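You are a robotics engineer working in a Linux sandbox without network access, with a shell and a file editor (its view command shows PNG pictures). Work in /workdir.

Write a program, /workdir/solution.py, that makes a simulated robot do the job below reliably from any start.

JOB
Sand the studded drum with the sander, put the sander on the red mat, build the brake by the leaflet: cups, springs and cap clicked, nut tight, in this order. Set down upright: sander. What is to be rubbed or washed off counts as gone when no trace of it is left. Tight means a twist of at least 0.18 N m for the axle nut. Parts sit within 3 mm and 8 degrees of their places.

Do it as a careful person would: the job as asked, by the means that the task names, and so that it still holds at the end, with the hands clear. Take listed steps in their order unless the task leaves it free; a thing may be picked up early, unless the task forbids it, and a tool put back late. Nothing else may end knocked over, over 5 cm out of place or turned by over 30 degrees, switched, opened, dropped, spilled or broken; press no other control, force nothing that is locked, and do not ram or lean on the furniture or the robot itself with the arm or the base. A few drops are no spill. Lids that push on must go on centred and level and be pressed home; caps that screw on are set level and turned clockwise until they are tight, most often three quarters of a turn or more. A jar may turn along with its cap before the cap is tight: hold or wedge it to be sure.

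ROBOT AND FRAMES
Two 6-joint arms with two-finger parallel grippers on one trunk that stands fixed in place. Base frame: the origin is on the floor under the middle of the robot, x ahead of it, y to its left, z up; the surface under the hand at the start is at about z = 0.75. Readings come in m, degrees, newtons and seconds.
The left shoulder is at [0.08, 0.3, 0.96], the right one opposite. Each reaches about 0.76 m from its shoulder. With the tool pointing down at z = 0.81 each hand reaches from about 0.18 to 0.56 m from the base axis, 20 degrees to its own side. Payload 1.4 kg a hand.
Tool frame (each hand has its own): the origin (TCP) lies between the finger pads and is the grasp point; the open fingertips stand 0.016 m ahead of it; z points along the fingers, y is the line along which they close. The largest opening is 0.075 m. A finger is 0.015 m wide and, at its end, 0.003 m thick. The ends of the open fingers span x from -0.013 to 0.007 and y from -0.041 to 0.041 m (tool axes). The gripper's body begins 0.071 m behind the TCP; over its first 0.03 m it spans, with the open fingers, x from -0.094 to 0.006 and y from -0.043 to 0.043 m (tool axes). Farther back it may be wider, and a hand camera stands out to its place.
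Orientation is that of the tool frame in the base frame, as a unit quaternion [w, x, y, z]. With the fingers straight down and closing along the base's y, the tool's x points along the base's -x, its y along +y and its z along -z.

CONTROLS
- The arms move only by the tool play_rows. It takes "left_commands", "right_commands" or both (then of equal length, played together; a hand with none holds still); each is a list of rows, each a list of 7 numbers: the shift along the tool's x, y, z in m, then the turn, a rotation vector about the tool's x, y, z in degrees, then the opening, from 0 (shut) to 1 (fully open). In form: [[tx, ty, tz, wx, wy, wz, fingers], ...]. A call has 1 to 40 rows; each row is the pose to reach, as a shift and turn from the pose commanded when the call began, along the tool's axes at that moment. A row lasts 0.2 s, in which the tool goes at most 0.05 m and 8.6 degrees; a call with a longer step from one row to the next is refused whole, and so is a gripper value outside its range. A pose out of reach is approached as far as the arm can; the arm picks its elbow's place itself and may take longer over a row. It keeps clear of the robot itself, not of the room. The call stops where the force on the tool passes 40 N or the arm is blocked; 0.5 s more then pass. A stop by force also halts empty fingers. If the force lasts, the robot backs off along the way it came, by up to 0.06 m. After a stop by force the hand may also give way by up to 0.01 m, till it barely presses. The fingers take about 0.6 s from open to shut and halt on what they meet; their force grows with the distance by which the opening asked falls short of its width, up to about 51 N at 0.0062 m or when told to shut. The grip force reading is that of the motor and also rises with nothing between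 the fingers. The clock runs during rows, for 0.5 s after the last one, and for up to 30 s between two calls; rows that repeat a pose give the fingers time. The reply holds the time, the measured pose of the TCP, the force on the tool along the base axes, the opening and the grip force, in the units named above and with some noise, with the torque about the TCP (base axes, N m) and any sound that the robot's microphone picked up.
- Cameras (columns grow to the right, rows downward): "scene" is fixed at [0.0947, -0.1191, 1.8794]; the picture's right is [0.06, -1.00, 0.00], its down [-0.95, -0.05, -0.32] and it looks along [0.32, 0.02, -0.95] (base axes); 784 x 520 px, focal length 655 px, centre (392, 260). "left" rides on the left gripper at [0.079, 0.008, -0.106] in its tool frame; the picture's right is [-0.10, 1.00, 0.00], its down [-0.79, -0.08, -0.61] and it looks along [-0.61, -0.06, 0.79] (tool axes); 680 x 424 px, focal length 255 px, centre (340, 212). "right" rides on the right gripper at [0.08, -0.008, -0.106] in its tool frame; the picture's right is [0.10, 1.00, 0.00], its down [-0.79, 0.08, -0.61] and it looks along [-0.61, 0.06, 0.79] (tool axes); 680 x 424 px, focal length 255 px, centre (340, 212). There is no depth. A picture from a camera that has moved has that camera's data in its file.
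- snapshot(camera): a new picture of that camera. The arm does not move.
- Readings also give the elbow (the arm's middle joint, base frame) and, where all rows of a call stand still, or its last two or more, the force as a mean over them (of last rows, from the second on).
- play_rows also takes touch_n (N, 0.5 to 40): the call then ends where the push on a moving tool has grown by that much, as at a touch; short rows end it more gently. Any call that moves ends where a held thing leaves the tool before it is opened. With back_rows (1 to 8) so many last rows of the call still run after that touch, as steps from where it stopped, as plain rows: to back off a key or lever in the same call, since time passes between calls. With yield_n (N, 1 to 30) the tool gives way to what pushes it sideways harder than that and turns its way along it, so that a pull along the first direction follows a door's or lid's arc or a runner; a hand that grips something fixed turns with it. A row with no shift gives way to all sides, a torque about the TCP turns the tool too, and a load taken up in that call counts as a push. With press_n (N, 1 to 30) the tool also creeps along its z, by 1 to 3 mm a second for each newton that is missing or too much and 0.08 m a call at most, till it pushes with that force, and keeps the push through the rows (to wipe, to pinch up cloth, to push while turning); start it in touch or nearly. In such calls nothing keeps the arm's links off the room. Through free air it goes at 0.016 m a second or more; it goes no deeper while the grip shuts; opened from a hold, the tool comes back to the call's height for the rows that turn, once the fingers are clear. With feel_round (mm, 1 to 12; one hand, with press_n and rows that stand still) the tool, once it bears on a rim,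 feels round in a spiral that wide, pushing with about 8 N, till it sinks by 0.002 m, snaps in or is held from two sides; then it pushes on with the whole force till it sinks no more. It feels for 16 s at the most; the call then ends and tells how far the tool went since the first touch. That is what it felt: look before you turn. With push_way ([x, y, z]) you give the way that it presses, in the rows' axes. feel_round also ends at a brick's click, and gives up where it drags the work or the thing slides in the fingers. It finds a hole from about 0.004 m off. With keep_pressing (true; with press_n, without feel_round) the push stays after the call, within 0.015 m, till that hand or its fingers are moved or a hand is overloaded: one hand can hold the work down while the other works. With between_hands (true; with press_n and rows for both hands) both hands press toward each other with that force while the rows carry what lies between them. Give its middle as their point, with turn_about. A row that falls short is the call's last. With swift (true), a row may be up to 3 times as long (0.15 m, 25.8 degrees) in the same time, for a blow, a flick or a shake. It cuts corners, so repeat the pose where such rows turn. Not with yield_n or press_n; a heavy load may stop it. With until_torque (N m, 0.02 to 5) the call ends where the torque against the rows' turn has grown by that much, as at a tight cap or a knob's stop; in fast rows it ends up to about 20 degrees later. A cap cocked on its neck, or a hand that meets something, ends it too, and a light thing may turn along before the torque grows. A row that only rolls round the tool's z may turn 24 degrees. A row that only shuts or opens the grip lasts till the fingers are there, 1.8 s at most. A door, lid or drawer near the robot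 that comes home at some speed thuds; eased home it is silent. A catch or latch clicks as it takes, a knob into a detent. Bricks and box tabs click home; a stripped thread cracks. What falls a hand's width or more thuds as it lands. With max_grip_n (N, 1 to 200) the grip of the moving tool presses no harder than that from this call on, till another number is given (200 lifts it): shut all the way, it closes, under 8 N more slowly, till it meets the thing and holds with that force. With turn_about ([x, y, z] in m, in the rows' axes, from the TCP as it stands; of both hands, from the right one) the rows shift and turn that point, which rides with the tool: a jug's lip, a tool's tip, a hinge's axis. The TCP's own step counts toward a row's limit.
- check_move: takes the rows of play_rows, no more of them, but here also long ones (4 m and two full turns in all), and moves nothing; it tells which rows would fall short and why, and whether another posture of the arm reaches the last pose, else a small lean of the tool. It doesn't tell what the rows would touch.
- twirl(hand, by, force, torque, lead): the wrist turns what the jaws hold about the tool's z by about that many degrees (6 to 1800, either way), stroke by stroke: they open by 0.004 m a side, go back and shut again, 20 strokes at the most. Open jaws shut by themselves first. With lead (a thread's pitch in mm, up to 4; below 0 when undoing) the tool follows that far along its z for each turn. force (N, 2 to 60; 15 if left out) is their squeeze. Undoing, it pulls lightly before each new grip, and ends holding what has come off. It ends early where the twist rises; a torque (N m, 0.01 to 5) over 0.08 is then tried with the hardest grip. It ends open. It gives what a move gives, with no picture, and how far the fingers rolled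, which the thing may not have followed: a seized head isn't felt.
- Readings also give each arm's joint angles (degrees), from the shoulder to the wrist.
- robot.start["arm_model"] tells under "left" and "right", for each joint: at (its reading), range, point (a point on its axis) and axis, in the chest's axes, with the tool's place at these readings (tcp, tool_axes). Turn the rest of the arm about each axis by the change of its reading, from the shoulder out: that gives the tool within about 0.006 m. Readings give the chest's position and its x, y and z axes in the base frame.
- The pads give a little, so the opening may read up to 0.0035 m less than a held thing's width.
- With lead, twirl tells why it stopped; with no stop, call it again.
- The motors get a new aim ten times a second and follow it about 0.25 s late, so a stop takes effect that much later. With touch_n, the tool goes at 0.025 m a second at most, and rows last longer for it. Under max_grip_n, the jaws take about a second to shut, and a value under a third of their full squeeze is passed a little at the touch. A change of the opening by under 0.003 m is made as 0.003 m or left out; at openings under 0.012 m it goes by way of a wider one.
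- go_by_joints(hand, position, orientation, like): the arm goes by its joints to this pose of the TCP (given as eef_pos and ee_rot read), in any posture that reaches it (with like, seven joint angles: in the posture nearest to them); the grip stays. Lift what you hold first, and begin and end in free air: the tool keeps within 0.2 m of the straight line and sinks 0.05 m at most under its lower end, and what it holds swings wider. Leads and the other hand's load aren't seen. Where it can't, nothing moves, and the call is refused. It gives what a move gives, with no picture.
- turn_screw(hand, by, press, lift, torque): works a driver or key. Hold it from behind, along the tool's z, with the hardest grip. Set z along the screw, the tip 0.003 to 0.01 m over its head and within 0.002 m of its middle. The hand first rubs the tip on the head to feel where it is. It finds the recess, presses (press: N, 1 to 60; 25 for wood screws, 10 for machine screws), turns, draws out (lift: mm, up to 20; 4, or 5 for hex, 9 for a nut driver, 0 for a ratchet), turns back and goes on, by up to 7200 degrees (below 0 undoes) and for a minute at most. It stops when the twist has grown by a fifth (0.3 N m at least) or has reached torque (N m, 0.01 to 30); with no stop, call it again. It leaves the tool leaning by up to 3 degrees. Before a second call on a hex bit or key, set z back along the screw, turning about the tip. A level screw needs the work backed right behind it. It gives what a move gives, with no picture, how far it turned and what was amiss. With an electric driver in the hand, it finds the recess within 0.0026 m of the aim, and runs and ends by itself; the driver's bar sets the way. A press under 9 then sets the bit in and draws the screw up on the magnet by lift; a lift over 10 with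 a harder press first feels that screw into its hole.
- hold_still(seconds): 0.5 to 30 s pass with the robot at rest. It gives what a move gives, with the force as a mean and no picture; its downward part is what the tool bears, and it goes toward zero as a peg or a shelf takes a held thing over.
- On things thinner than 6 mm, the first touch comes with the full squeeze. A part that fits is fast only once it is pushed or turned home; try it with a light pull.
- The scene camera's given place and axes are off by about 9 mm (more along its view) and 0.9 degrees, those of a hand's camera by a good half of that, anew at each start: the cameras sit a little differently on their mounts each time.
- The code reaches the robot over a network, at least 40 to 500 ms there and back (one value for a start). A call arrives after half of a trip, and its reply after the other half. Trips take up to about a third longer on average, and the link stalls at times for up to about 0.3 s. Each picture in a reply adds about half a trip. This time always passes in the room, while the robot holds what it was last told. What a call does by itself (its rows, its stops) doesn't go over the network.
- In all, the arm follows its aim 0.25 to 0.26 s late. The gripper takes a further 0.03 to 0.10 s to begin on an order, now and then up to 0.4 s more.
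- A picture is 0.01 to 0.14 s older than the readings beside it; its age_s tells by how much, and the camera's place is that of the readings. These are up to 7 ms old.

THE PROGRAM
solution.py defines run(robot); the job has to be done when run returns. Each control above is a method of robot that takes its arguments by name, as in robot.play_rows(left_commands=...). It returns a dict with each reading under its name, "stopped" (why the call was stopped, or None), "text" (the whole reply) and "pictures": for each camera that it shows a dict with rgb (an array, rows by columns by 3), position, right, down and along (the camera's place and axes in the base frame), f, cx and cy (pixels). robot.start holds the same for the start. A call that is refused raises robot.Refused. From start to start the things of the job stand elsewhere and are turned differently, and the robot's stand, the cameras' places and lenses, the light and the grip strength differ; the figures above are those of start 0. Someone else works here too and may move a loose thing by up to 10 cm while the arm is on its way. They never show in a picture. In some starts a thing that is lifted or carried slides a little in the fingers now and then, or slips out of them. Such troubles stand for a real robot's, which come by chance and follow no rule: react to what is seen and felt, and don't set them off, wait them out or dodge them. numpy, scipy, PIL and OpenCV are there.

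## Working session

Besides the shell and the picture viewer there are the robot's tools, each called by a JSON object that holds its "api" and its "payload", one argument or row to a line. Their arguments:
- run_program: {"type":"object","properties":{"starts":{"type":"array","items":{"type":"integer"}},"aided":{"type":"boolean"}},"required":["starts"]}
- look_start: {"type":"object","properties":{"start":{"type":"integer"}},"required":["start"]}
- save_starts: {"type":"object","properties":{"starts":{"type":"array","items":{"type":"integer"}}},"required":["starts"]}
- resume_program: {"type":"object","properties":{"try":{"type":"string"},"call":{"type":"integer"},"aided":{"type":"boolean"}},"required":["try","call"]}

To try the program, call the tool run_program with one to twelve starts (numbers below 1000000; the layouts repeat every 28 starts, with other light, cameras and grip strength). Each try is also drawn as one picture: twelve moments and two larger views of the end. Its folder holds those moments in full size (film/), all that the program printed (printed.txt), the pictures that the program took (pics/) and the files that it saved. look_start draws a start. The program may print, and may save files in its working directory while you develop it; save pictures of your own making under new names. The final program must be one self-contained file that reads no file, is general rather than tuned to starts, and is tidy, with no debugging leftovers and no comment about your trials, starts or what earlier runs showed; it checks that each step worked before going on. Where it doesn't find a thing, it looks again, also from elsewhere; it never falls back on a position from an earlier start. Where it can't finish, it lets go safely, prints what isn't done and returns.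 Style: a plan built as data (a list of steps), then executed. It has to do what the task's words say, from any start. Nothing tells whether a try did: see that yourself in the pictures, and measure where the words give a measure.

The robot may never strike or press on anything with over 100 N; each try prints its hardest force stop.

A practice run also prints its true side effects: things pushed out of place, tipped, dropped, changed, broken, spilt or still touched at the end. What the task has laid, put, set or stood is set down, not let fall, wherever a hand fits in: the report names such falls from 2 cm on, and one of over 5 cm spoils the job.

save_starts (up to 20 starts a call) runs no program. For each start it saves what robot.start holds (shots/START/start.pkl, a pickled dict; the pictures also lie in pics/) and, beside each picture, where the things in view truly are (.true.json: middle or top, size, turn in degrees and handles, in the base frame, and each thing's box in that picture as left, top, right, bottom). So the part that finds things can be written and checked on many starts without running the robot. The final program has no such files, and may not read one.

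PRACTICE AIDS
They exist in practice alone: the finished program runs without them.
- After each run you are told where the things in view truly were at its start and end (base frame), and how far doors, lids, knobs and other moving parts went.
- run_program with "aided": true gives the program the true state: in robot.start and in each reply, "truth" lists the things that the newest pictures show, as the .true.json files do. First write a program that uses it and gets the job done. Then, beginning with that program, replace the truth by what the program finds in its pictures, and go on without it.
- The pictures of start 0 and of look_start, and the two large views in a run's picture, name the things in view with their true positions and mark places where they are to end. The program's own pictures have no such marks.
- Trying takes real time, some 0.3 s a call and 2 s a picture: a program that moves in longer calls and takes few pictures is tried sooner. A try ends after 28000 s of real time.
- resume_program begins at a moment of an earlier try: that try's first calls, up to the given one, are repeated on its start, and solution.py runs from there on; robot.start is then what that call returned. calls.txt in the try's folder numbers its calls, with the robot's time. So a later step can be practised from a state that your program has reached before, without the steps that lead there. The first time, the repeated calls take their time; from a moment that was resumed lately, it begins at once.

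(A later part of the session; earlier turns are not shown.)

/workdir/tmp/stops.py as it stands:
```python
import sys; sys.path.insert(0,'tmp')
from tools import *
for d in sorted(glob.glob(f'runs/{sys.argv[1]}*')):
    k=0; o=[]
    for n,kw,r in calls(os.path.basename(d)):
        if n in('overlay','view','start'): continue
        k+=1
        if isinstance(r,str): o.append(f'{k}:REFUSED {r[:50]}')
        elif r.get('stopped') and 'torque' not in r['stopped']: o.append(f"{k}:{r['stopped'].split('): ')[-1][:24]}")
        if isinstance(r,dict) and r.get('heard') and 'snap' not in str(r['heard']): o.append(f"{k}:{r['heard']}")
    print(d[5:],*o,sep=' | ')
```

{"api": "run_program", "payload": {
  "starts": [44,46,48,49,51,66,68,70],
  "aided": true
}}

```text
start 44: the program ran to its end; ended at 738 s after 224 calls; force stops 0; side effects: none; picture: runs/068_start44/film.png
truly, at the start (base frame, m): sander middle [0.342, -0.094, 0.768], turned 43.0 degrees; studded drum middle [0.518, -0.207, 0.798], turned 66.0 degrees; red mat top [0.36, -0.27, 0.755], turned -90.0 degrees; wheel cylinder middle [0.79, 0.369, 0.763], turned 2.0 degrees; relined shoe middle [0.466, 0.467, 0.764], turned 92.0 degrees; wheel bearing middle [0.331, 0.099, 0.756], turned 155.0 degrees; relined shoe middle [0.444, 0.314, 0.764], turned -61.0 degrees; wheel bearing middle [0.358, 0.202, 0.756], turned 174.0 degrees; spacer tube middle [0.505, 0.2, 0.772], turned -92.0 degrees; axle washer middle [0.365, 0.035, 0.763], turned -90.0 degrees; hold-down cup middle [0.316, 0.385, 0.756], turned 2.0 degrees; hold-down cup middle [0.406, 0.215, 0.756], turned 176.0 degrees; return spring middle [0.587, 0.221, 0.754], turned 18.0 degrees; return spring middle [0.681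, 0.127, 0.754], turned -93.0 degrees; axle nut middle [0.513, -0.045, 0.756], turned 81.0 degrees; dust cap middle [0.683, 0.387, 0.765], turned -53.0 degrees
truly, at the end (base frame, m): sander middle [0.356, -0.271, 0.773], turned 88.0 degrees; studded drum middle [0.518, -0.204, 0.798], turned 66.0 degrees; red mat top [0.36, -0.27, 0.755], turned -90.0 degrees; wheel cylinder middle [0.874, 0.356, 0.764], turned 0.0 degrees; relined shoe middle [0.466, 0.467, 0.764], turned 92.0 degrees; wheel bearing middle [0.331, 0.099, 0.756], turned 155.0 degrees; relined shoe middle [0.444, 0.314, 0.764], turned -61.0 degrees; spacer tube middle [0.505, 0.2, 0.772], turned -92.0 degrees; axle washer middle [0.365, 0.035, 0.763], turned -90.0 degrees; hold-down cup middle [0.406, 0.215, 0.756], turned 176.0 degrees; return spring middle [0.587, 0.221, 0.754], turned 18.0 degrees; return spring middle [0.681, 0.127, 0.754], turned -93.0 degrees; dust cap middle [0.683, 0.387, 0.765], turned -53.0 degrees; cork-lined disc middle [0.455, -0.59, 0.819], turned 0.0 degrees; cork-lined disc middle [0.455, -0.56, 0.819], turned 0.0 degrees; cork-lined disc middle [0.455, -0.62, 0.819], turned 0.0 degrees
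set the wheel cylinder in its pocket: the wheel cylinder is not where it should be
set the wheel cylinder in its pocket: the wheel cylinder is out of reach
set the wheel cylinder in its pocket: the wheel cylinder is out of reach
set the wheel cylinder in its pocket: the wheel cylinder is out of reach
set the wheel cylinder in its pocket: the wheel cylinder is out of reach
set the wheel cylinder in its pocket: the wheel cylinder is out of reach
set the wheel cylinder in its pocket: the wheel cylinder is out of reach
set the wheel cylinder in its pocket: the wheel cylinder is out of reach
set the wheel cylinder in its pocket: the wheel cylinder is out of reach
set the wheel cylinder in its pocket: the wheel cylinder is out of reach
set the wheel cylinder in its pocket: the wheel cylinder is out of reach
set the wheel cylinder in its pocket: the wheel cylinder is out of reach
set the wheel cylinder in its pocket: the wheel cylinder is out of reach
set the wheel cylinder in its pocket: the wheel cylinder is out of reach

start 46: the program ran to its end; ended at 853 s after 371 calls; force stops 0; side effects: none; picture: runs/068_start46/film.png
truly, at the start (base frame, m): sander middle [0.309, -0.05, 0.768], turned 45.0 degrees; studded drum middle [0.483, -0.121, 0.798], turned 5.0 degrees; red mat top [0.31, -0.17, 0.755], turned -90.0 degrees; wheel cylinder middle [0.494, 0.041, 0.763], turned -28.0 degrees; relined shoe middle [0.4, 0.544, 0.764], turned 110.0 degrees; wheel bearing middle [0.457, 0.315, 0.756], turned -15.0 degrees; relined shoe middle [0.389, 0.424, 0.764], turned -79.0 degrees; wheel bearing middle [0.38, 0.24, 0.756], turned -93.0 degrees; spacer tube middle [0.384, 0.029, 0.772], turned -13.0 degrees; axle washer middle [0.315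, 0.135, 0.763], turned -90.0 degrees; hold-down cup middle [0.272, 0.531, 0.756], turned -45.0 degrees; hold-down cup middle [0.28, 0.411, 0.756], turned 10.0 degrees; return spring middle [0.529, 0.442, 0.754], turned 10.0 degrees; return spring middle [0.595, 0.37, 0.762], turned -90.0 degrees; axle nut middle [0.265, 0.014, 0.756], turned 15.0 degrees; dust cap middle [0.559, 0.535, 0.765], turned 141.0 degrees
truly, at the end (base frame, m): sander middle [0.309, -0.05, 0.768], turned 45.0 degrees; studded drum middle [0.483, -0.121, 0.798], turned 5.0 degrees; red mat top [0.31, -0.17, 0.755], turned -90.0 degrees; wheel cylinder middle [0.494, 0.041, 0.763], turned -28.0 degrees; relined shoe middle [0.4, 0.544, 0.764], turned 110.0 degrees; wheel bearing middle [0.457, 0.315, 0.756], turned -15.0 degrees; relined shoe middle [0.389, 0.424, 0.764], turned -79.0 degrees; wheel bearing middle [0.38, 0.24, 0.756], turned -93.0 degrees; spacer tube middle [0.384, 0.029, 0.772], turned -13.0 degrees; axle washer middle [0.315, 0.135, 0.763], turned -90.0 degrees; hold-down cup middle [0.272, 0.531, 0.756], turned -45.0 degrees; hold-down cup middle [0.28, 0.411, 0.756], turned 10.0 degrees; return spring middle [0.529, 0.442, 0.754], turned 10.0 degrees; return spring middle [0.595, 0.37, 0.762], turned -90.0 degrees; axle nut middle [0.265, 0.014, 0.756], turned 15.0 degrees; dust cap middle [0.559, 0.535, 0.765], turned 141.0 degrees
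find the things: the left hand cannot make out the backing plate
find the things: the left hand was held up on its way
find the things: the left hand was held up on its way
find the things: the left hand cannot make out the backing plate
find the things: the left hand cannot make out the backing plate
find the things: the left hand was held up on its way
find the things: the left hand was held up on its way
find the things: the left hand cannot make out the backing plate
find the things: the left hand cannot make out the backing plate
find the things: the left hand cannot make out the backing plate
find the things: the left hand cannot make out the backing plate
find the things: the left hand was held up on its way
find the things: the left hand was held up on its way
find the things: the left hand was held up on its way

start 48: the program ran to its end; ended at 1347 s after 667 calls; force stops 0; side effects: none; picture: runs/068_start48/film.png
truly, at the start (base frame, m): sander middle [0.311, -0.297, 0.768], turned -95.0 degrees; studded drum middle [0.481, -0.335, 0.798], turned 92.0 degrees; wheel cylinder middle [0.649, 0.342, 0.763], turned 163.0 degrees; relined shoe middle [0.468, 0.269, 0.764], turned 99.0 degrees; wheel bearing middle [0.508, 0.182, 0.756], turned 14.0 degrees; relined shoe middle [0.393, 0.103, 0.764], turned 36.0 degrees; wheel bearing middle [0.356, -0.19, 0.756], turned -146.0 degrees; spacer tube middle [0.367, -0.011, 0.772], turned 38.0 degrees; axle washer middle [0.315, -0.115, 0.763], turned -90.0 degrees; hold-down cup middle [0.325, 0.318, 0.756], turned 105.0 degrees; hold-down cup middle [0.355, 0.207, 0.756], turned -148.0 degrees; return spring middle [0.557, 0.06, 0.754], turned 135.0 degrees; return spring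 middle [0.595, 0.12, 0.762], turned -90.0 degrees; axle nut middle [0.447, -0.207, 0.756], turned 17.0 degrees; dust cap middle [0.716, 0.249, 0.765], turned -67.0 degrees; cork-lined disc middle [0.405, -0.65, 0.819], turned 0.0 degrees
truly, at the end (base frame, m): sander middle [0.309, -0.42, 0.773], turned -119.0 degrees; studded drum middle [0.511, -0.134, 0.877], turned 159.0 degrees; red mat top [0.31, -0.42, 0.755], turned -90.0 degrees; wheel cylinder middle [0.551, -0.08, 0.809], turned 90.0 degrees; relined shoe middle [0.495, -0.042, 0.809], turned 90.0 degrees; wheel bearing middle [0.509, 0.181, 0.756], turned 13.0 degrees; relined shoe middle [0.494, -0.119, 0.809], turned -90.0 degrees; wheel bearing middle [0.495, -0.08, 0.827], turned -132.0 degrees; spacer tube middle [0.495, -0.08, 0.855], turned 33.0 degrees; axle washer middle [0.315, -0.115, 0.763], turned -90.0 degrees; hold-down cup middle [0.495, -0.024, 0.817], turned 91.0 degrees; hold-down cup middle [0.495, -0.136, 0.817], turned -102.0 degrees; return spring middle [0.532, -0.08, 0.812], turned 89.0 degrees; return spring middle [0.458, -0.08, 0.812], turned -90.0 degrees; axle nut middle [0.36, 0.194, 0.756], turned 58.0 degrees; dust cap middle [0.716, 0.249, 0.765], turned -67.0 degrees
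click the right cup on: the cup is not where it should be
lower the drum over the shoes: the left arm is too short
lower the drum over the shoes: the drum is not where it should be
lower the drum over the shoes: the drum is nowhere to be seen

start 49: the program ran to its end; ended at 2260 s after 1436 calls; force stops 0; side effects: none; picture: runs/068_start49/film.png
truly, at the start (base frame, m): sander middle [0.34, -0.103, 0.768], turned -138.0 degrees; studded drum middle [0.556, -0.184, 0.798], turned 153.0 degrees; red mat top [0.36, -0.22, 0.755], turned -90.0 degrees; wheel cylinder middle [0.795, 0.331, 0.763], turned -169.0 degrees; relined shoe middle [0.46, 0.465, 0.764], turned 78.0 degrees; wheel bearing middle [0.427, 0.061, 0.756], turned 51.0 degrees; relined shoe middle [0.414, 0.339, 0.764], turned -115.0 degrees; wheel bearing middle [0.313, 0.24, 0.756], turned -166.0 degrees; spacer tube middle [0.331, 0.166, 0.772], turned 156.0 degrees; axle washer middle [0.365, 0.085, 0.763], turned -90.0 degrees; hold-down cup middle [0.312, 0.524, 0.756], turned -43.0 degrees; hold-down cup middle [0.323, 0.433, 0.756], turned -164.0 degrees; return spring middle [0.585, 0.32, 0.762], turned -90.0 degrees; return spring middle [0.778, 0.4, 0.754], turned 5.0 degrees; axle nut middle [0.454, -0.015, 0.756], turned -128.0 degrees; dust cap middle [0.605, 0.508, 0.765], turned 108.0 degrees
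truly, at the end (base frame, m): sander middle [0.356, -0.223, 0.773], turned -77.0 degrees; studded drum middle [0.545, 0.12, 0.841], turned 136.0 degrees; red mat top [0.36, -0.22, 0.755], turned -90.0 degrees; dust cap middle [0.545, 0.12, 0.898], turned 77.0 degrees; cork-lined disc middle [0.455, -0.57, 0.819], turned 0.0 degrees; steel disc middle [0.455, -0.6, 0.818], turned 90.0 degrees; cork-lined disc middle [0.455, -0.54, 0.819], turned 0.0 degrees; steel disc middle [0.455, -0.63, 0.818], turned 90.0 degrees; cork-lined disc middle [0.455, -0.51, 0.819], turned 0.0 degrees; steel disc middle [0.455, -0.66, 0.818], turned 90.0 degrees; cork-lined disc middle [0.455, -0.48, 0.819], turned 0.0 degrees; steel disc middle [0.455, -0.69, 0.818], turned -90.0 degrees; cork-lined disc middle [0.455, -0.45, 0.819], turned 0.0 degrees
set the wheel cylinder in its pocket: the wheel cylinder was out of reach and has been drawn nearer
set the wheel cylinder in its pocket: the wheel cylinder does not go in
click the near spring in: the spring was out of reach and has been drawn nearer
click the near spring in: the spring was out of reach and has been drawn nearer
click the near spring in: the spring was out of reach and has been drawn nearer

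start 51: the program ran to its end; ended at 1384 s after 834 calls; force stops 0; side effects: none; picture: runs/068_start51/film.png
truly, at the start (base frame, m): sander middle [0.285, -0.061, 0.768], turned 177.0 degrees; studded drum middle [0.497, -0.168, 0.798], turned 108.0 degrees; red mat top [0.31, -0.22, 0.755], turned -90.0 degrees; wheel cylinder middle [0.317, 0.33, 0.763], turned -131.0 degrees; relined shoe middle [0.436, 0.477, 0.764], turned 117.0 degrees; wheel bearing middle [0.335, 0.256, 0.756], turned -63.0 degrees; relined shoe middle [0.42, 0.369, 0.764], turned -90.0 degrees; wheel bearing middle [0.317, 0.184, 0.756], turned -81.0 degrees; spacer tube middle [0.436, -0.005, 0.772], turned 58.0 degrees; axle washer middle [0.315, 0.085, 0.763], turned -90.0 degrees; hold-down cup middle [0.338, 0.47, 0.756], turned -80.0 degrees; hold-down cup middle [0.258, 0.281, 0.756], turned 168.0 degrees; return spring middle [0.513, 0.272, 0.754], turned -142.0 degrees; return spring middle [0.613, 0.195, 0.754], turned -82.0 degrees; axle nut middle [0.316, 0.012, 0.756], turned 39.0 degrees; dust cap middle [0.629, 0.41, 0.765], turned 38.0 degrees
truly, at the end (base frame, m): studded drum middle [0.495, 0.12, 0.841], turned 138.0 degrees; wheel bearing middle [0.495, 0.12, 0.892], turned -79.0 degrees; axle washer middle [0.315, 0.085, 0.763], turned -90.0 degrees; axle nut middle [0.316, 0.012, 0.756], turned 39.0 degrees; dust cap middle [0.629, 0.41, 0.765], turned 38.0 degrees; cork-lined disc middle [0.405, -0.57, 0.819], turned 0.0 degrees; steel disc middle [0.405, -0.6, 0.818], turned 90.0 degrees; cork-lined disc middle [0.405, -0.54, 0.819], turned 0.0 degrees; steel disc middle [0.405, -0.63, 0.818], turned 90.0 degrees; cork-lined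 disc middle [0.405, -0.51, 0.819], turned 0.0 degrees; steel disc middle [0.405, -0.66, 0.818], turned 90.0 degrees; cork-lined disc middle [0.405, -0.48, 0.819], turned 0.0 degrees; steel disc middle [0.405, -0.69, 0.818], turned -90.0 degrees; cork-lined disc middle [0.405, -0.45, 0.819], turned 0.0 degrees
truly, parts that move: light switch rocker turns from -7 (shut) to 7 (open) degrees: 7 at the start, 7 to 7 on the way, 7 at the end
press the outer bearing into the hub: the bearing is not in its seat
press the outer bearing into the hub: the bearing is nowhere to be seen

start 66: the program ran to its end; ended at 1509 s after 720 calls; force stops 0; side effects: br emery is still touched; picture: runs/068_start66/film.png
truly, at the start (base frame, m): sander middle [0.375, -0.229, 0.768], turned -90.0 degrees; studded drum middle [0.531, -0.201, 0.798], turned 92.0 degrees; red mat top [0.31, -0.27, 0.755], turned -90.0 degrees; wheel cylinder middle [0.637, 0.17, 0.763], turned -38.0 degrees; relined shoe middle [0.46, 0.442, 0.764], turned 104.0 degrees; wheel bearing middle [0.288, 0.468, 0.756], turned -126.0 degrees; relined shoe middle [0.332, 0.164, 0.764], turned 49.0 degrees; wheel bearing middle [0.287, -0.043, 0.756], turned 63.0 degrees; spacer tube middle [0.368, 0.263, 0.772], turned -107.0 degrees; axle washer middle [0.315, 0.035, 0.763], turned -90.0 degrees; hold-down cup middle [0.379, 0.309, 0.756], turned 110.0 degrees; hold-down cup middle [0.296, 0.309, 0.756], turned -95.0 degrees; return spring middle [0.484, 0.254, 0.754], turned 122.0 degrees; return spring middle [0.601, 0.361, 0.754], turned 169.0 degrees; axle nut middle [0.38, -0.063, 0.756], turned 116.0 degrees; dust cap middle [0.769, 0.292, 0.765], turned -95.0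 degrees
truly, at the end (base frame, m): sander middle [0.489, -0.16, 1.028], turned -34.0 degrees; studded drum middle [0.581, -0.104, 0.798], turned 92.0 degrees; red mat top [0.31, -0.27, 0.755], turned -90.0 degrees; wheel cylinder middle [0.637, 0.17, 0.763], turned -38.0 degrees; relined shoe middle [0.46, 0.442, 0.764], turned 104.0 degrees; wheel bearing middle [0.288, 0.468, 0.756], turned -126.0 degrees; relined shoe middle [0.332, 0.164, 0.764], turned 49.0 degrees; wheel bearing middle [0.287, -0.043, 0.756], turned 63.0 degrees; spacer tube middle [0.368, 0.263, 0.772], turned -107.0 degrees; axle washer middle [0.315, 0.035, 0.763], turned -90.0 degrees; hold-down cup middle [0.379, 0.309, 0.756], turned 110.0 degrees; hold-down cup middle [0.296, 0.309, 0.756], turned -95.0 degrees; return spring middle [0.484, 0.254, 0.754], turned 122.0 degrees; return spring middle [0.601, 0.361, 0.754], turned 169.0 degrees; axle nut middle [0.38, -0.063, 0.756], turned 116.0 degrees; dust cap middle [0.769, 0.292, 0.765], turned -95.0 degrees
sand the drum: a part of the drum cannot be seen
sand the drum: a part of the drum cannot be seen
sand the drum: a part of the drum cannot be seen
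sand the drum: a part of the drum cannot be seen
sand the drum: a part of the drum cannot be seen
sand the drum: a part of the drum cannot be seen
sand the drum: a part of the drum cannot be seen
sand the drum: a part of the drum cannot be seen
sand the drum: a part of the drum cannot be seen
sand the drum: a part of the drum cannot be seen
sand the drum: a part of the drum cannot be seen
sand the drum: a part of the drum cannot be seen
sand the drum: a part of the drum cannot be seen
sand the drum: a part of the drum cannot be seen

start 68: the program ran to its end; ended at 2077 s after 1231 calls; force stops 0; side effects: none; picture: runs/068_start68/film.png
truly, at the start (base frame, m): sander middle [0.342, -0.161, 0.768], turned 21.0 degrees; studded drum middle [0.506, -0.179, 0.798], turned -5.0 degrees; red mat top [0.31, -0.27, 0.755], turned -90.0 degrees; wheel cylinder middle [0.662, 0.298, 0.763], turned -84.0 degrees; relined shoe middle [0.408, 0.42, 0.764], turned 93.0 degrees; wheel bearing middle [0.362, 0.114, 0.756], turned -60.0 degrees; relined shoe middle [0.346, 0.216, 0.764], turned -100.0 degrees; wheel bearing middle [0.462, 0.496, 0.756], turned 99.0 degrees; spacer tube middle [0.303, -0.087, 0.772], turned 164.0 degrees; axle washer middle [0.315, 0.035, 0.763], turned -90.0 degrees; hold-down cup middle [0.297, 0.428, 0.756], turned -84.0 degrees; hold-down cup middle [0.279, 0.368, 0.756], turned -89.0 degrees; return spring middle [0.495, 0.218, 0.754], turned -54.0 degrees; return spring middle [0.609, 0.118, 0.754], turned 95.0 degrees; axle nut middle [0.371, -0.07, 0.756], turned -109.0 degrees; dust cap middle [0.588, 0.382, 0.765], turned -96.0 degrees
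truly, at the end (base frame, m): sander middle [0.306, -0.267, 0.773], turned -151.0 degrees; studded drum middle [0.495, 0.07, 0.841], turned -53.0 degrees; red mat top [0.31, -0.27, 0.755], turned -90.0 degrees; dust cap middle [0.495, 0.07, 0.898], turned -138.0 degrees; cork-lined disc middle [0.405, -0.59, 0.819], turned 0.0 degrees; cork-lined disc middle [0.405, -0.56, 0.819], turned 0.0 degrees; cork-lined disc middle [0.405, -0.62, 0.819], turned 0.0 degrees; cork-lined disc middle [0.405, -0.53, 0.819], turned 0.0 degrees; steel disc middle [0.405, -0.65, 0.818], turned 90.0 degrees; cork-lined disc middle [0.405, -0.5, 0.819], turned 0.0 degrees; steel disc middle [0.405, -0.68, 0.818], turned 90.0 degrees; steel disc middle [0.405, -0.71, 0.818], turned 90.0 degrees; steel disc middle [0.405, -0.74, 0.818], turned -90.0 degrees
click the left cup on: the cup is not where it should be
lower the drum over the shoes: the drum is not where it should be

start 70: the program ran to its end; ended at 1953 s after 1226 calls; force stops 0; side effects: none; picture: runs/068_start70/film.png
truly, at the start (base frame, m): sander middle [0.456, -0.097, 0.768], turned 5.0 degrees; studded drum middle [0.547, -0.264, 0.798], turned -1.0 degrees; red mat top [0.36, -0.22, 0.755], turned -90.0 degrees; wheel cylinder middle [0.692, 0.442, 0.763], turned 165.0 degrees; relined shoe middle [0.417, 0.466, 0.764], turned 89.0 degrees; wheel bearing middle [0.401, 0.151, 0.756], turned 45.0 degrees; relined shoe middle [0.495, 0.289, 0.764], turned 36.0 degrees; wheel bearing middle [0.371, 0.246, 0.756], turned -60.0 degrees; spacer tube middle [0.523, -0.016, 0.772], turned -170.0 degrees; hold-down cup middle [0.408, 0.542, 0.756], turned -49.0 degrees; hold-down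 cup middle [0.33, 0.371, 0.756], turned 122.0 degrees; return spring middle [0.585, 0.32, 0.762], turned -90.0 degrees; return spring middle [0.645, 0.32, 0.762], turned -90.0 degrees; axle nut middle [0.323, -0.061, 0.756], turned -129.0 degrees; dust cap middle [0.615, 0.424, 0.765], turned 179.0 degrees; cork-lined disc middle [0.455, -0.45, 0.819], turned 0.0 degrees
truly, at the end (base frame, m): studded drum middle [0.545, 0.12, 0.841], turned -49.0 degrees; dust cap middle [0.545, 0.12, 0.898], turned 148.0 degrees; cork-lined disc middle [0.455, -0.57, 0.819], turned 0.0 degrees; steel disc middle [0.455, -0.6, 0.818], turned 90.0 degrees; cork-lined disc middle [0.455, -0.54, 0.819], turned 0.0 degrees; steel disc middle [0.455, -0.63, 0.818], turned 90.0 degrees; cork-lined disc middle [0.455, -0.51, 0.819], turned 0.0 degrees; steel disc middle [0.455, -0.66, 0.818], turned 90.0 degrees; cork-lined disc middle [0.455, -0.48, 0.819], turned 0.0 degrees; steel disc middle [0.455, -0.69, 0.818], turned -90.0 degrees; cork-lined disc middle [0.455, -0.45, 0.819], turned 0.0 degrees
click the near spring in: the spring is not where it should be
click the near spring in: the spring is not where it should be
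click the near spring in: the left arm is too short
```

```bash
cd /workdir && for r in runs/068_*; do echo "== $r $(stat -c %y $r/log.txt | cut -c12-19)"; grep -E "FAILED|END" $r/log.txt | cut -c1-190 | awk '{k=$0; sub(/^\[[0-9]+\] /,"",k); if(k!=p) print; p=k}' | head -5; done; python tmp/stops.py 068 | head -20
```

```text
== runs/068_start44 18:26:12
[144] FAILED set the wheel cylinder in its pocket the wheel cylinder is not where it should be fit:2948 insert:2910 fetch:1748 tug:1683 close_on:1651 look:1646
[152] FAILED set the wheel cylinder in its pocket the wheel cylinder is out of reach fit:2948 insert:2910 fetch:1748 tug:1682 best_hold:1540
[224] END failed 3 the wheel cylinder is out of reach
== runs/068_start46 18:26:31
[38] FAILED find the things the left hand cannot make out the backing plate survey:2828 measure_hand:2804
[53] FAILED find the things the left hand was held up on its way survey:2828 measure_hand:2797 travel:1409 move:1421
[106] FAILED find the things the left hand cannot make out the backing plate survey:2828 measure_hand:2804
[159] FAILED find the things the left hand was held up on its way survey:2828 measure_hand:2797 travel:1409 move:1421
[212] FAILED find the things the left hand cannot make out the backing plate survey:2828 measure_hand:2804
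== runs/068_start48 18:35:12
[231] FAILED click the right cup on the cup is not where it should be fit:2948 insert:2910 fetch:1750 take:1698 grip:1670 close_on:1653 look:1646
[622] FAILED lower the drum over the shoes the left arm is too short fit_drum:2975 run:1926 withdraw:2324 rise:2312 step:2219 joints_for:883
[629] FAILED lower the drum over the shoes the drum is not where it should be fit_drum:2966 bring_drum_near:2957 slide_drum:2171 grip:1670 close_on:1651 look:1646
[667] FAILED lower the drum over the shoes the drum is nowhere to be seen find_again:2752
[667] END failed 12 the drum is nowhere to be seen
== runs/068_start49 18:49:28
[180] FAILED set the wheel cylinder in its pocket the wheel cylinder was out of reach and has been drawn nearer fit:2948 insert:2910 fetch:1748 tug:1693
[381] FAILED set the wheel cylinder in its pocket the wheel cylinder does not go in fit:2948 insert:2912 run:1918 enter:1884
[704] FAILED click the near spring in the spring was out of reach and has been drawn nearer fit:2948 insert:2910 fetch:1742 tug:1693
[1436] END ok
== runs/068_start51 18:37:20
[790] FAILED press the outer bearing into the hub the bearing is not in its seat fit:2949 press_home:2932 check_seat:2900
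[834] FAILED press the outer bearing into the hub the bearing is nowhere to be seen find_again:2752
[834] END failed 13 the bearing is nowhere to be seen
== runs/068_start66 18:37:59
[151] FAILED sand the drum a part of the drum cannot be seen sand_drum:2851 rusty_ones:2087
[720] END failed 1 a part of the drum cannot be seen
== runs/068_start68 18:49:15
[281] FAILED click the left cup on the cup is not where it should be fit:2948 insert:2910 fetch:1750 take:1698 grip:1670 close_on:1653 look:1646
[624] FAILED lower the drum over the shoes the drum is not where it should be fit_drum:2975 run:1918 enter:1871 approach:2288 go:2245 step:2224
[1231] END ok
== runs/068_start70 18:47:01
[442] FAILED click the near spring in the spring is not where it should be fit:2948 insert:2910 fetch:1750 take:1698 grip:1673
[475] FAILED click the near spring in the left arm is too short fit:2948 insert:2910 fetch:1750 take:1698 grip:1670 close_on:1655 go:975 line:972 joints_for:883
[1226] END ok
068_start44
068_start46
068_start48
068_start49
068_start51 | 481:the arm was blocked; the
068_start66 | 126:the arm was blocked; the
068_start68 | 618:the held thing left the  | 665:REFUSED it found no way there; nothing moved | 669:REFUSED it found no way there; nothing moved | 673:REFUSED it found no way there; nothing moved | 677:REFUSED it found no way there; nothing moved | 681:REFUSED it found no way there; nothing moved | 685:REFUSED it found no way there; nothing moved | 689:REFUSED it found no way there; nothing moved | 693:REFUSED it found no way there; nothing moved | 697:REFUSED it found no way there; nothing moved | 701:REFUSED it found no way there; nothing moved | 705:REFUSED it found no way there; nothing moved | 709:REFUSED it found no way there; nothing moved | 743:REFUSED it found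 no way there; nothing moved | 750:REFUSED it found no way there; nothing moved
068_start70
```

```bash
cd /workdir && cat src/q_survey.py
```

```text
# ---------------------------------------------------------------------------------------------
# The survey: the plate is found, the hands are measured against it, and then all else is sought.
# ---------------------------------------------------------------------------------------------

SIGHT_LINE = unit([-0.25, 0.0, 1.0])   # from a hand's camera, clear of the fingers
AHEAD, WORK_AREA = box(200, 1000, -500, 600), box(-320, 360, -500, 520)
SURVEY_SPOTS = ((-170, 320), (30, 300), (220, 300), (100, 110), (-170, 110), (-160, -110), (40, -240), (-160, -340))
WANTED = (DRUM, MAT, SANDER, RIGHT_SHOE, LEFT_SHOE, CAP, BEARING, BEARING, SPACER, WASHER, SPRING, SPRING, NUT, CUP, CUP, CYLINDER)
JUST_FOUND, ASTRAY = np.array([[6, 6, 0.3, 0.05, 0.05, 3], [5, 5, 4, 7, 7, 7]])
LEAST_MERITS = (1.6, 1.55, 1.45, 1.3)   # of a find, round by round


def outlooks(cell, hand, point, facing=None):
    """Ever new poses from which a hand's camera has a point in clear view, rather from where it is facing; each with its cost."""
    yaw, pitch, swing, distance = np.mgrid[-45:46:15, -15:56:10, -20:21:20, 170:531:30].reshape(4, -1)
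    poses = rz(heading(point - shoulder(hand.side)) + yaw) @ ry(180 - pitch) @ rx(swing)
    poses[:, :3, 3] = point - apply(poses, [hand.mount[:3, 3]])[:, 0] - distance[:, None] * (poses[:, :3, :3] @ SIGHT_LINE)
    room = cell.room(hand)
    joints = room.joints(poses)
    costs = strain(joints) + np.abs(distance - 230) / 50 + np.abs(pitch - 10) / 40 + np.where(poses[:, 2, 3] > 135, 0, np.inf)
    if facing is not None:
        costs += np.degrees(np.arccos(-poses[:, :3, :3] @ SIGHT_LINE @ facing)) / 6
    near = point + unit(apply(poses, [hand.mount[:3, 3]])[:, 0] - point)[:, None] * np.arange(45, 130, 12)[:, None]
    costs[costs < np.inf] += 3 * (1 - room.gap(near[costs < np.inf]) / 20)   # for what stands in the line of sight
    while costs.min() < np.inf:
        k = costs.argmin()
        if room.free(poses[k:k + 1], FULL_OPENING)[0] >= WAY_MARGIN:
            yield costs[k], poses[k]
            costs += 4 * np.exp(-np.nansum(np.square(joints - joints[k]), axis=1) / 30 ** 2)
        costs[k] = np.inf


def next_view(outlook):
    for _, pose in outlook:
        return pose
    raise Failed("there is no clear view")


def view_from(cell, camera, doubt=0.5):
    picture = camera.snapshot()
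    if cell.plate:
        cell.look(camera, cell.marks, 0, picture)
    held = [apply(hand.held.pose, hand.held.kind.shape.faces) for hand in cell.hands if hand.held]
    return View(picture, camera.eye, np.concatenate([cell.hiders(camera), camera.fingers, *held]), doubt)


def views_of(cell, spots, ranks):
    """Views of some spots on the bench, from the outlooks of some ranks of the better hand, and a view of it all."""
    shots, views = [], []
    for spot, rank in itertools.product(spots, ranks):
        options = [(*option, hand) for hand in cell.hands for option in itertools.islice(outlooks(cell, hand, spot), rank, rank + 1)]
        shots += sorted(options, key=lambda option: option[0])[:1]
    for _, pose, hand in sorted(shots, key=lambda shot: (shot[2].parked, shot[2].side)):
        with contextlib.suppress(NoWay):
            cell.travel(hand, pose, None if hand.held else FULL_OPENING)
            views.append(view_from(cell, hand))
    cell.park_all()
    return views + [view_from(cell, cell.watcher)]


def seek(cell, wanted, spots):
    """Finds a thing for each of some kinds: first at some spots, then all over the bench and from other sides."""
    wanted, views = list(wanted), []
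    for attempt, least in enumerate(LEAST_MERITS):
        views += views_of(cell, spots, [attempt])
        search, spots = Search(cell.plate.pose, WORK_AREA, views, cell.things), []
        for kind in list(wanted):
            merit, like, pose = search.find(SHOES if kind in SHOES else [kind], 4 + attempt)
            pose = pose @ rz(0 if like is kind else 180)
            LOG("seek", attempt, kind.name, f"{merit:.2f}", apply(inv(cell.plate.pose), pose[:3, 3]), search.last)
            if merit > least:
                search.note(kind, pose)
                cell.add(kind, pose, doubt_of(kind))
                wanted.remove(kind)
            else:
                spots += [apply(pose, kind.middle)] if kind is not LEAFLET else survey_spots(cell)[4:6]
        if not wanted:
            return
        if attempt and LEAFLET not in wanted:
            spots += survey_spots(cell)
    raise Failed(f"the {wanted[0].name} is nowhere to be seen")


def doubt_of(kind):
    """About a thing that has just been found where it lies flat."""
    return JUST_FOUND + (kind is SPRING or kind in TIPPED) * np.array([0, 0, 0.3, 3, 3, 0])


def find_again(cell, thing):
    """Finds a thing that has been moved or has fallen; it may lie on its side, or on top of others."""
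    place, name = apply(thing.pose, thing.kind.middle) * [1, 1, 0], thing.kind.name
    on_plate = np.linalg.norm((place - cell.plate.pose[:3, 3])[:2]) < 100
    kinds = [kind for kind in dict.fromkeys(WANTED + TIPPED) if kind.name == name]
    others = [other for other in cell.things if other is not thing]
    thing.put(shift(*place) @ lying(thing.kind, 0), JUST_FOUND)
    views, spots = views_of(cell, [place + SHOE_WEB * on_plate * UP], [0, 1]), []
    for attempt, least in enumerate(LEAST_MERITS):
        if attempt:
            views += views_of(cell, spots, [attempt + 1])
        merit, kind, pose = Search(cell.plate.pose, WORK_AREA, views, others).find(kinds, 4 + attempt)
        doubt, middle = doubt_of(kind), apply(pose, kind.middle)
        LOG("again", attempt, name, kind in TIPPED, f"{merit:.2f}", middle)
        spots = [middle] + survey_spots(cell) * (attempt == 1)
        if thing.kind not in (DRUM, MAT) and (merit < least or cell.room(cell.hands[0], [thing]).gap(apply(pose, kind.points)) < 10):
            perched = Rummage(place if merit < least else middle, views, others, name).find(kinds, 4 + attempt)
            LOG("perched", perched[1] in TIPPED, f"{perched[0]:.2f}", pose_step(perched[2]))
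            spots += [apply(perched[2], kind.middle)]
            if perched[0] > merit + 0.08:
                (merit, kind, pose), doubt = perched, ASTRAY
        if merit > least:
            thing.kind = kind
            return thing.put(pose, doubt)
    raise Hopeless(f"the {name} is nowhere to be seen")


def survey_spots(cell):
    return [apply(cell.plate.pose, [*spot, 0]) for spot in SURVEY_SPOTS]


def find_plate(cell):
    """Finds the plate with cameras that are not yet measured."""
    views = [view_from(cell, cell.watcher, 1.0)]
    for hand in cell.hands:
        cell.belief.accept(cell.belief.fit(hand.snapshot(), hand.camera, hand.sights, hand.body, 0, (8, *SPREADS)))
        hand.go(shift(z=max(185 - hand.pose[2, 3], 0)) @ hand.pose @ ry(-15))
        hand.sync()
    for yaw in (-15, 10, -40):
        for hand in cell.hands:
            side = SIDES[hand.side]
            cell.move(hand, tool_pose([330, side * 200, 235], side * yaw, 15))
            views.append(view_from(cell, hand, 4.0))
            cell.park(hand)
        views.append(view_from(cell, cell.watcher, 1.0))
        search = Search(np.eye(4), AHEAD, views)
        merit, _, pose = search.find([PLATE], 8)
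        LOG("plate", merit, pose_step(pose), search.last)
        if merit > 1.1:
            return cell.add(PLATE, shift(*pose[:2, 3]), [15, 15, 0.7, 0.01, 0.01, 6])
    raise Failed("the backing plate is nowhere to be seen")


def turn_plate(cell, hand, picture):
    """Turns the plate's pose to where its pins fit a picture best."""
    base = shift(*cell.plate.base[:2, 3])

    def merit(yaw):
        cell.plate.base = base @ rz(yaw)
        return cell.belief.fit(picture, hand.camera, [cell.plate.sight], hand.solid, 60, (12, 8, *SPREADS)).scores[0]

    cell.plate.base = base @ rz(max(range(-60, 61, 10), key=merit))


def measure_hand(cell, hand, first):
    """Looks at the plate from several sides, which shows the arm's and the camera's errors."""
    good = 0
    for _, pose in itertools.islice(outlooks(cell, hand, apply(cell.plate.pose, [0, 0, 60])), 12):
        with contextlib.suppress(NoWay):
            cell.travel(hand, pose)
            picture = hand.snapshot()
            if first and not good:
                turn_plate(cell, hand, picture)
            good += cell.look(hand, [cell.plate], 60 if good < 3 else 10, picture, 0.53, (12, 8, *SPREADS))
        if good == 5:
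            return
    raise Failed(f"the {hand.side} hand cannot make out the backing plate")


def nearer_hand(cell, thing):
    return min(cell.hands, key=lambda hand: distance_from(hand, thing))


def tell_shoes_apart(cell):
    """The shoes are mirror images with much the same outline; a close look at each shows which is which."""
    shoes = [cell.the(kind) for kind in SHOES]
    views = views_of(cell, [apply(shoe.pose, shoe.kind.middle) for shoe in shoes], [0])
    search = Search(cell.plate.pose, WORK_AREA, views, [thing for thing in cell.things if thing not in shoes])
    ways = [[(*search.tried(kind, shoe.pose @ rz(0 if kind is shoe.kind else 180)), kind) for shoe, kind in zip(shoes, kinds)]
            for kinds in (SHOES, SHOES[::-1])]
    LOG("shoes", [[round(float(f[0]), 2) for f in way] for way in ways])
    for shoe, (_, pose, kind) in zip(shoes, max(ways, key=lambda way: way[0][0] + way[1][0])):
        shoe.kind = kind
        shoe.put(pose, JUST_FOUND)


def survey(cell):
    cell.things, cell.plate, cell.lost = [], None, set()
    cell.plate = find_plate(cell)
    nearer = nearer_hand(cell, cell.plate)
    measure_hand(cell, nearer, True)
    measure_hand(cell, cell.other(nearer), False)
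    cell.park_all()
    cell.look(cell.watcher, [cell.plate], 24)
    for kind, pose in FIXTURES.items():
        cell.add(kind, cell.plate.pose @ pose, RESTING)
    seek(cell, [LEAFLET], apply(cell.plate.pose, [(30, 120, 60), (30, -120, 60)]))
    seek(cell, WANTED, survey_spots(cell))
    tell_shoes_apart(cell)
```

```bash
cd /workdir && tmp/lg 068_46 0 56 "" 110 | head -50
```

```text
[0] STEP 0 find the things t 0 cpu 0.8
[8] moved l 18 0.3 0.4
[10] moved l 20 0.8 6.7
[11] moved r 7 0.3 0.6
[13] moved r 20 1.5 7.5
[14] plate 1.3 [507.3 144.6 -0.2 -0 -0 -2.9] [(0.24,0.53),(0.31,0.48),(0.19,0.34)]
[15] moved l 25 0.8 3.8
[16] look l plate:0.65/655 f0.13 s4.6 
[17] moved l 9 0.4 1.4
[18] look l plate:0.60/706 f0.07 s8.9 BAD
[19] moved l 16 0.4 1.9
[20] look l plate:0.54/637 f0.13 s13.3 BAD
[21] moved l 19 0.3 3.4
[22] look l plate:0.70/667 f0.08 s12.2 BAD
[23] moved l 12 0.8 3.4
[24] look l plate:0.65/640 f0.14 s10.7 BAD
[25] moved l 15 0.6 1.3
[26] look l plate:0.59/691 f0.15 s9.0 BAD
[27] moved l 14 0.6 3.5
[28] look l plate:0.49/765 f0.09 s12.7 BAD
[29] moved l 18 0.2 1.5
[30] look l plate:0.54/659 f0.06 s13.5 BAD
[31] moved l 14 0.6 1.3
[32] look l plate:0.52/729 f0.10 s14.6 BAD
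[33] moved l 13 0.7 1.2
[34] look l plate:0.60/667 f0.17 s13.4 BAD
[35] moved l 22 0.4 4.0
[36] look l plate:0.49/730 f0.06 s12.2 BAD
[37] moved l 18 0.4 2.0
[38] look l plate:0.64/603 f0.09 s3.4 
[38] FAILED find the things the left hand cannot make out the backing plate survey:2828 measure_hand:2804
[46] moved l 9 0.3 0.7
[48] moved l 20 0.7 8.0
[49] moved r 20 0.4 0.8
[51] moved r 20 1.6 7.2
[52] plate 1.5 [499.9 153 0 -0 -0 -2 ] [(0.33,0.57),(0.2,0.6),(0.24,0.53)]
[53] moved l 24 9.1 47.3
[53] FAILED find the things the left hand was held up on its way survey:2828 measure_hand:2797 travel:1409 mov
```

```bash
cd /workdir && cat tmp/ov.py | head -30; cat src/p_find.py
```

```text
import sys
from tools import *
def ov(run,ns=None,cols=4,size=300,which=-1,margin=25,out='tmp/m1.png',dots=True):
    C=calls(run); ims=[]; last=None
    for name,kw,r in C:
        if name=='snapshot': last=r
        if name=='overlay' and (ns is None or kw['n'] in ns):
            im=unpack(last['pictures'][kw['side']])['rgb'][...,::-1]; px=kw['px']
            k=[i for i,n in enumerate(kw['names']) if n!='plate' and len(px[i])] or [0]
            a=px[k[0]] if len(px[k[0]]) else np.array([[340,212.]]); a=a.clip(0,[680,424]); c=(a.min(0)+a.max(0))/2; r=np.ptp(a,axis=0).max()/2+margin; z=size/(2*r)
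            M=np.array([[-1/z,0,c[0]+r],[0,-1/z,c[1]+r]]); o=cv2.warpAffine(im.copy(),M,(size,size),flags=cv2.INTER_CUBIC|cv2.WARP_INVERSE_MAP)
            o=(255*(o/255.)**.8).astype(np.uint8)
            for i,p in enumerate(px if dots else []):
                for q in p: cv2.circle(o,tuple(((c+r-q)*z*16).round().astype(int).tolist()),9,[(0,255,0),(255,0,255),(255,255,0),(0,200,255)][i%4],-1,cv2.LINE_AA,4)
            cv2.putText(o,str(kw['n'])+('' if kw['good'] else ' BAD'),(3,14),0,.5,(0,255,255),1); ims.append(o)
    mont(ims,out,min(cols,len(ims)))
if __name__=='__main__':
    run=sys.argv[1] if sys.argv[1]!='-' else sorted(os.listdir('runs'))[-1]
    ov(run,[int(x) for x in sys.argv[2].split(',')] if len(sys.argv)>2 else None,**eval('dict('+(sys.argv[3] if len(sys.argv)>3 else '')+')'))


# ---------------------------------------------------------------------------------------------
# Finding: a kind's paint is sought all over the bench, and the best places are tried by its edges.
# ---------------------------------------------------------------------------------------------

CELL_SIZE, PROBES = 3.0, 80


@functools.cache
def probes(kind, lie):
    """For each paint: points of a lying thing that have it, and points just round the thing."""
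    points = apply(lying(kind, lie), kind.points)
    low, high = points[:, :2].min(0) - 12, points[:, :2].max(0) + 12
    plan = np.mgrid[low[0]:high[0]:1.5, low[1]:high[1]:1.5].reshape(2, -1).T
    distances, nearest = cKDTree(points[:, :2]).query(plan)
    around = np.c_[plan, points[nearest, 2]][(distances > 6) & (distances < 8)]
    ends = np.abs(kind.points[:, 0]) > kind.waist
    parts = {kind.paint: points[~ends], "dark": points[ends]} if ends.any() else {kind.paint: points}
    return {paint: [group[np.linspace(0, len(group) - 1, PROBES).astype(int)] for group in (part, around)]
            for paint, part in parts.items()}


def lying(kind, lie):
    """A thing's pose with its middle over the origin; lie 0 is on the bench, 1 on a fixture."""
    return shift(*-apply(kind.lies[lie], kind.middle)[:2]) @ kind.lies[lie]


class View:
    """A picture from a known place. doubt: about that place, in degrees."""

    def __init__(self, picture, eye, hiders, doubt=0.5):
        self.picture, self.eye, self.hiders, self.doubt = picture, eye, hiders, doubt

    def uncovered(self, faces):
        """Which pixels are clear of some triangles."""
        faces, covered = apply(inv(self.eye), faces), np.zeros(self.picture.rgb.shape[:2], np.uint8)
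        for corners in self.picture.project(faces[(faces[..., 2] > 5).all(1)]).clip(-9000, 9000).astype(np.int32):
            cv2.fillConvexPoly(covered, corners, 1)
        return cv2.dilate(covered, np.ones((5, 5), np.uint8)) == 0


class Search:
    """Looks for things within a box on the bench, given in some frame, in some views."""

    doubt = np.array([10, 10, 0.3, 0.05, 0.05, 8])   # about a place that the paint shows

    def __init__(self, frame, area, views, known=()):
        self.grid, self.size = frame @ shift(*area[0]), ((area[2] - area[0]) / CELL_SIZE).astype(int)
        self.views, self.faces = [], [NO_FACES]
        for view in views:
            view.open = view.uncovered(view.hiders)
            view.weights = self.weights(view).astype(np.float32)
            weights = view.weights * self.chart(view, view.open, 0)
            if weights.sum() > 300:
                colours = np.log(view.picture.smooth + 8)
                view.colours = colours - np.median(self.chart(view, colours, 0)[weights > 0.2 * weights.max()], 0)
                self.views.append(view)
        self.fixtures, self.taken = np.zeros((2, *self.size), np.uint8)
        for thing in known:
            self.note(thing.kind, thing.pose)

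    def note(self, kind, pose):
        """Takes a known thing into account."""
        faces, fixture = apply(pose, kind.shape.faces), kind in FIXTURES
        for corners in (apply(inv(self.grid), faces[faces[..., 2].min(1) < 50])[..., 1::-1] / CELL_SIZE).round():
            cv2.fillConvexPoly(self.fixtures if fixture else self.taken, corners.astype(np.int32), 1)
        if not fixture:
            self.faces.append(faces)
            for view in self.views:
                view.open &= view.uncovered(faces)

    def berths(self, kind):
        """The ways in which a thing may rest: its lie, the height of its floor, and where it can do so."""
        roomy = ndimage.distance_transform_edt(1 - self.taken) * CELL_SIZE > min(np.ptp(kind.points[:, :2], axis=0).min() / 2, 10)
        return [(lie, 0, roomy & (self.fixtures == lie)) for lie in range(len(kind.lies))]

    def spots(self, view, height):
        """Maps (row, column, 1) of the grid at a height to the camera's frame."""
        return (inv(view.eye) @ self.grid @ shift(z=height))[:3, [0, 1, 3]] * [CELL_SIZE, CELL_SIZE, 1]

    def chart(self, view, image, height):
        lens = np.r_[np.c_[view.picture.focal * np.eye(2), view.picture.centre], [UP]]
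        return cv2.warpPerspective(image.astype(np.float32), (lens @ self.spots(view, height))[:, [1, 0, 2]],
                                   tuple(self.size[::-1]), flags=cv2.INTER_LINEAR | cv2.WARP_INVERSE_MAP)

    def weights(self, view):
        """How sharply a view shows each place: pixels to the mm, up to 1."""
        depth = np.tensordot(self.spots(view, 0)[2], [*np.indices(self.size), np.ones(self.size)], 1)
        return np.where(depth > 50, view.picture.focal * np.sqrt(view.eye[2, 3] / depth.clip(50) ** 3), 0).clip(0, 1)

    def candidates(self, kind, count):
        """The poses at which the paint best fills the thing and stays out of what is round it."""
        reach = np.linalg.norm(kind.points[:, :2] - kind.middle[:2], axis=1).max()
        margin = int((reach + 16) / CELL_SIZE) + 2

        @functools.cache
        def likeness(paint, view):
            mixes = [view.colours @ np.float32(PAINTS[name]) for name in paint.split()]
            return np.dstack([np.maximum.reduce(mixes).clip(0, 1) * view.open, view.open])

        @functools.cache
        def layer(paint, level):
            sums = sum(self.chart(view, likeness(paint, view), 6 * level) * view.weights[..., None] for view in self.views)
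            patches = cv2.morphologyEx(sums[..., 0] / (sums[..., 1] + 0.15), cv2.MORPH_TOPHAT, np.ones((2 * margin - 7,) * 2))
            return np.pad(patches, margin)

        def mean(paint, points):
            cells = np.round(points / [CELL_SIZE, CELL_SIZE, 6] + [margin, margin, 0]).astype(int)
            return sum(layer(paint, level)[i:i + self.size[0], j:j + self.size[1]] for i, j, level in cells) / len(cells)

        def score(lie, pose):
            parts = [mean(paint, apply(pose, inside)) - mean(paint, apply(pose, around))
                     for paint, (inside, around) in probes(kind, lie).items()]
            return np.clip(parts, 0, None).prod(0) ** (1 / len(parts))

        tries = [(lie, shift(z=floor) @ rz(yaw), where)
                 for lie, floor, where in self.berths(kind) for yaw in yaws_to_try(kind, kind.lies[lie])]
        scores = np.array([score(lie, pose) * where for lie, pose, where in tries], np.float32)
        found = []
        for _ in range(count):
            k, i, j = np.unravel_index(scores.argmax(), scores.shape)
            lie, pose, _ = tries[k]
            found.append((float(scores[k, i, j]), self.grid @ shift(i * CELL_SIZE, j * CELL_SIZE) @ pose @ lying(kind, lie)))
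            alike = [other[:3, 0] @ pose[:3, 0] > 0.8 for _, other, _ in tries]
            near = int(reach / CELL_SIZE / 2) + 3
            scores[alike, max(i - near, 0):i + near + 1, max(j - near, 0):j + near + 1] = -1
        return found

    def clearest(self, kind, pose, count):
        points = apply(pose, kind.points[::len(kind.points) // 60])
        merits = []
        for view in self.views:
            seen = apply(inv(view.eye), points)
            shown = view.picture.shows(seen) & (view.picture.sample(view.picture.project(seen)[None], np.uint8(view.open))[0] > 0)
            merits.append(shown.mean() ** 2 * view.picture.focal / np.linalg.norm(seen.mean(0)))
        return [self.views[k] for k in np.argsort(merits)[::-1][:count] if merits[k] > 0.2 * max(merits)]

    def tried(self, kind, pose):
        """A pose made exact by the edges in the clearest views, and the share of the edges that were met."""
        belief, met, count = Belief(), 0.0, 10
        thing, astray = Thing(belief, kind, pose, self.doubt), min(np.ptp(kind.points[:, :2], axis=0).max() / 10, 15)
        for view in self.clearest(kind, pose, 3):
            belief.reset(view, [2, 2, 2] + [view.doubt] * 3)
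            camera = functools.partial(belief.stepped, key=view, pose=view.eye, pivot=view.eye)
            reach, astray = view.picture.focal * (view.doubt / 40 + astray / np.linalg.norm((view.eye - pose)[:3, 3])), 0
            fit = belief.fit(view.picture, camera, [thing.sight], np.concatenate([view.hiders, *self.faces]), round(reach))
            belief.accept(fit)
            if kind is SPRING:
                unroll(thing, view.picture, camera(belief.mean)[0], thing.pose, np.concatenate([view.hiders, *self.faces]))
            met, count = met + fit.scores[0] * fit.counts[0] * np.exp(-fit.surprise ** 2 / 100), count + fit.counts[0]
        return met / count, thing.pose

    def find(self, kinds, count=4):
        """The best find of one of some kinds, as its merit, kind and pose."""
        finds = [(paint, kind, pose) for kind in kinds for paint, pose in self.candidates(kind, count * kind.faint)]
        best = max(paint for paint, _, _ in finds)
        tries = [(paint + 0.2 * (kind.faint - 1), kind, *self.tried(kind, pose @ nearby))
                 for paint, kind, pose in finds if paint >= 0.6 * best / kind.faint for nearby in kind.nearby]
        paint, kind, edges, pose = max(tries, key=lambda found: found[0] + 2 * found[2])
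        self.last = sorted([(round(t[0], 2), round(float(t[2]), 2)) for t in tries], key=lambda t: -t[0] - 2 * t[1])[:3]
        return paint + 2 * edges, kind, pose


class Rummage(Search):
    """Looks for a thing that may have come down askew and on top of others."""

    doubt = np.array([10, 10, 4, 8, 8, 8])

    def __init__(self, spot, views, known, name):
        super().__init__(shift(*spot[:2]), box(-120, 120, -120, 120), views, [thing for thing in known if thing.kind.name == name])
        self.faces += [apply(thing.pose, thing.kind.shape.faces) for thing in known]
        spindle = np.concatenate([NO_FACES] + [apply(thing.pose, SPINDLE.faces) for thing in known if thing.kind is PLATE])
        for view in self.views:
            view.open &= view.uncovered(spindle)
        points = np.concatenate([apply(inv(self.grid) @ thing.pose, thing.kind.points) for thing in known])
        self.tops = np.zeros(self.size + 2)
        np.maximum.at(self.tops, tuple(np.clip(points[:, :2] / CELL_SIZE + 1.5, 0, self.size + 1).astype(int).T), points[:, 2])
        self.tops = self.tops[1:-1, 1:-1]

    def berths(self, kind):
        highest = ndimage.maximum_filter(self.tops, int(np.ptp(kind.points, axis=0).max() / CELL_SIZE))
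        lowest = ndimage.minimum_filter(self.tops, 5)
        return [(0, floor, (highest > floor - 4) & (lowest < floor + 8)) for floor in np.arange(0, min(highest.max(), 140) + 4, 6)]


def yaws_to_try(kind, lie):
    if len(kind.turns) > 6 or kind in (PLATE, DRUM):
        return [0]
    if kind is LEAFLET:
        return np.arange(-66, 67, 6)   # it faces the robot
    return np.arange(0, 360 / (len(kind.turns) if lean(lie) < 1 else 1), 15)
```

```bash
cd /workdir && python tmp/ov.py 068_start46 16,18,20,22,26,38 "cols=3,size=400" && python - <<'E'
import cv2,glob
a=cv2.imread(sorted(glob.glob('runs/068_start46/pics/*left.png'))[0]) if glob.glob('runs/068_start46/pics/*left.png') else None
print(sorted(glob.glob('runs/068_start46/pics/*'))[:8])
E
```

```text
['runs/068_start46/pics/000_left.json', 'runs/068_start46/pics/000_left.png', 'runs/068_start46/pics/000_right.json', 'runs/068_start46/pics/000_right.png', 'runs/068_start46/pics/000_scene.json', 'runs/068_start46/pics/000_scene.png', 'runs/068_start46/pics/001_scene.json', 'runs/068_start46/pics/001_scene.png']
```

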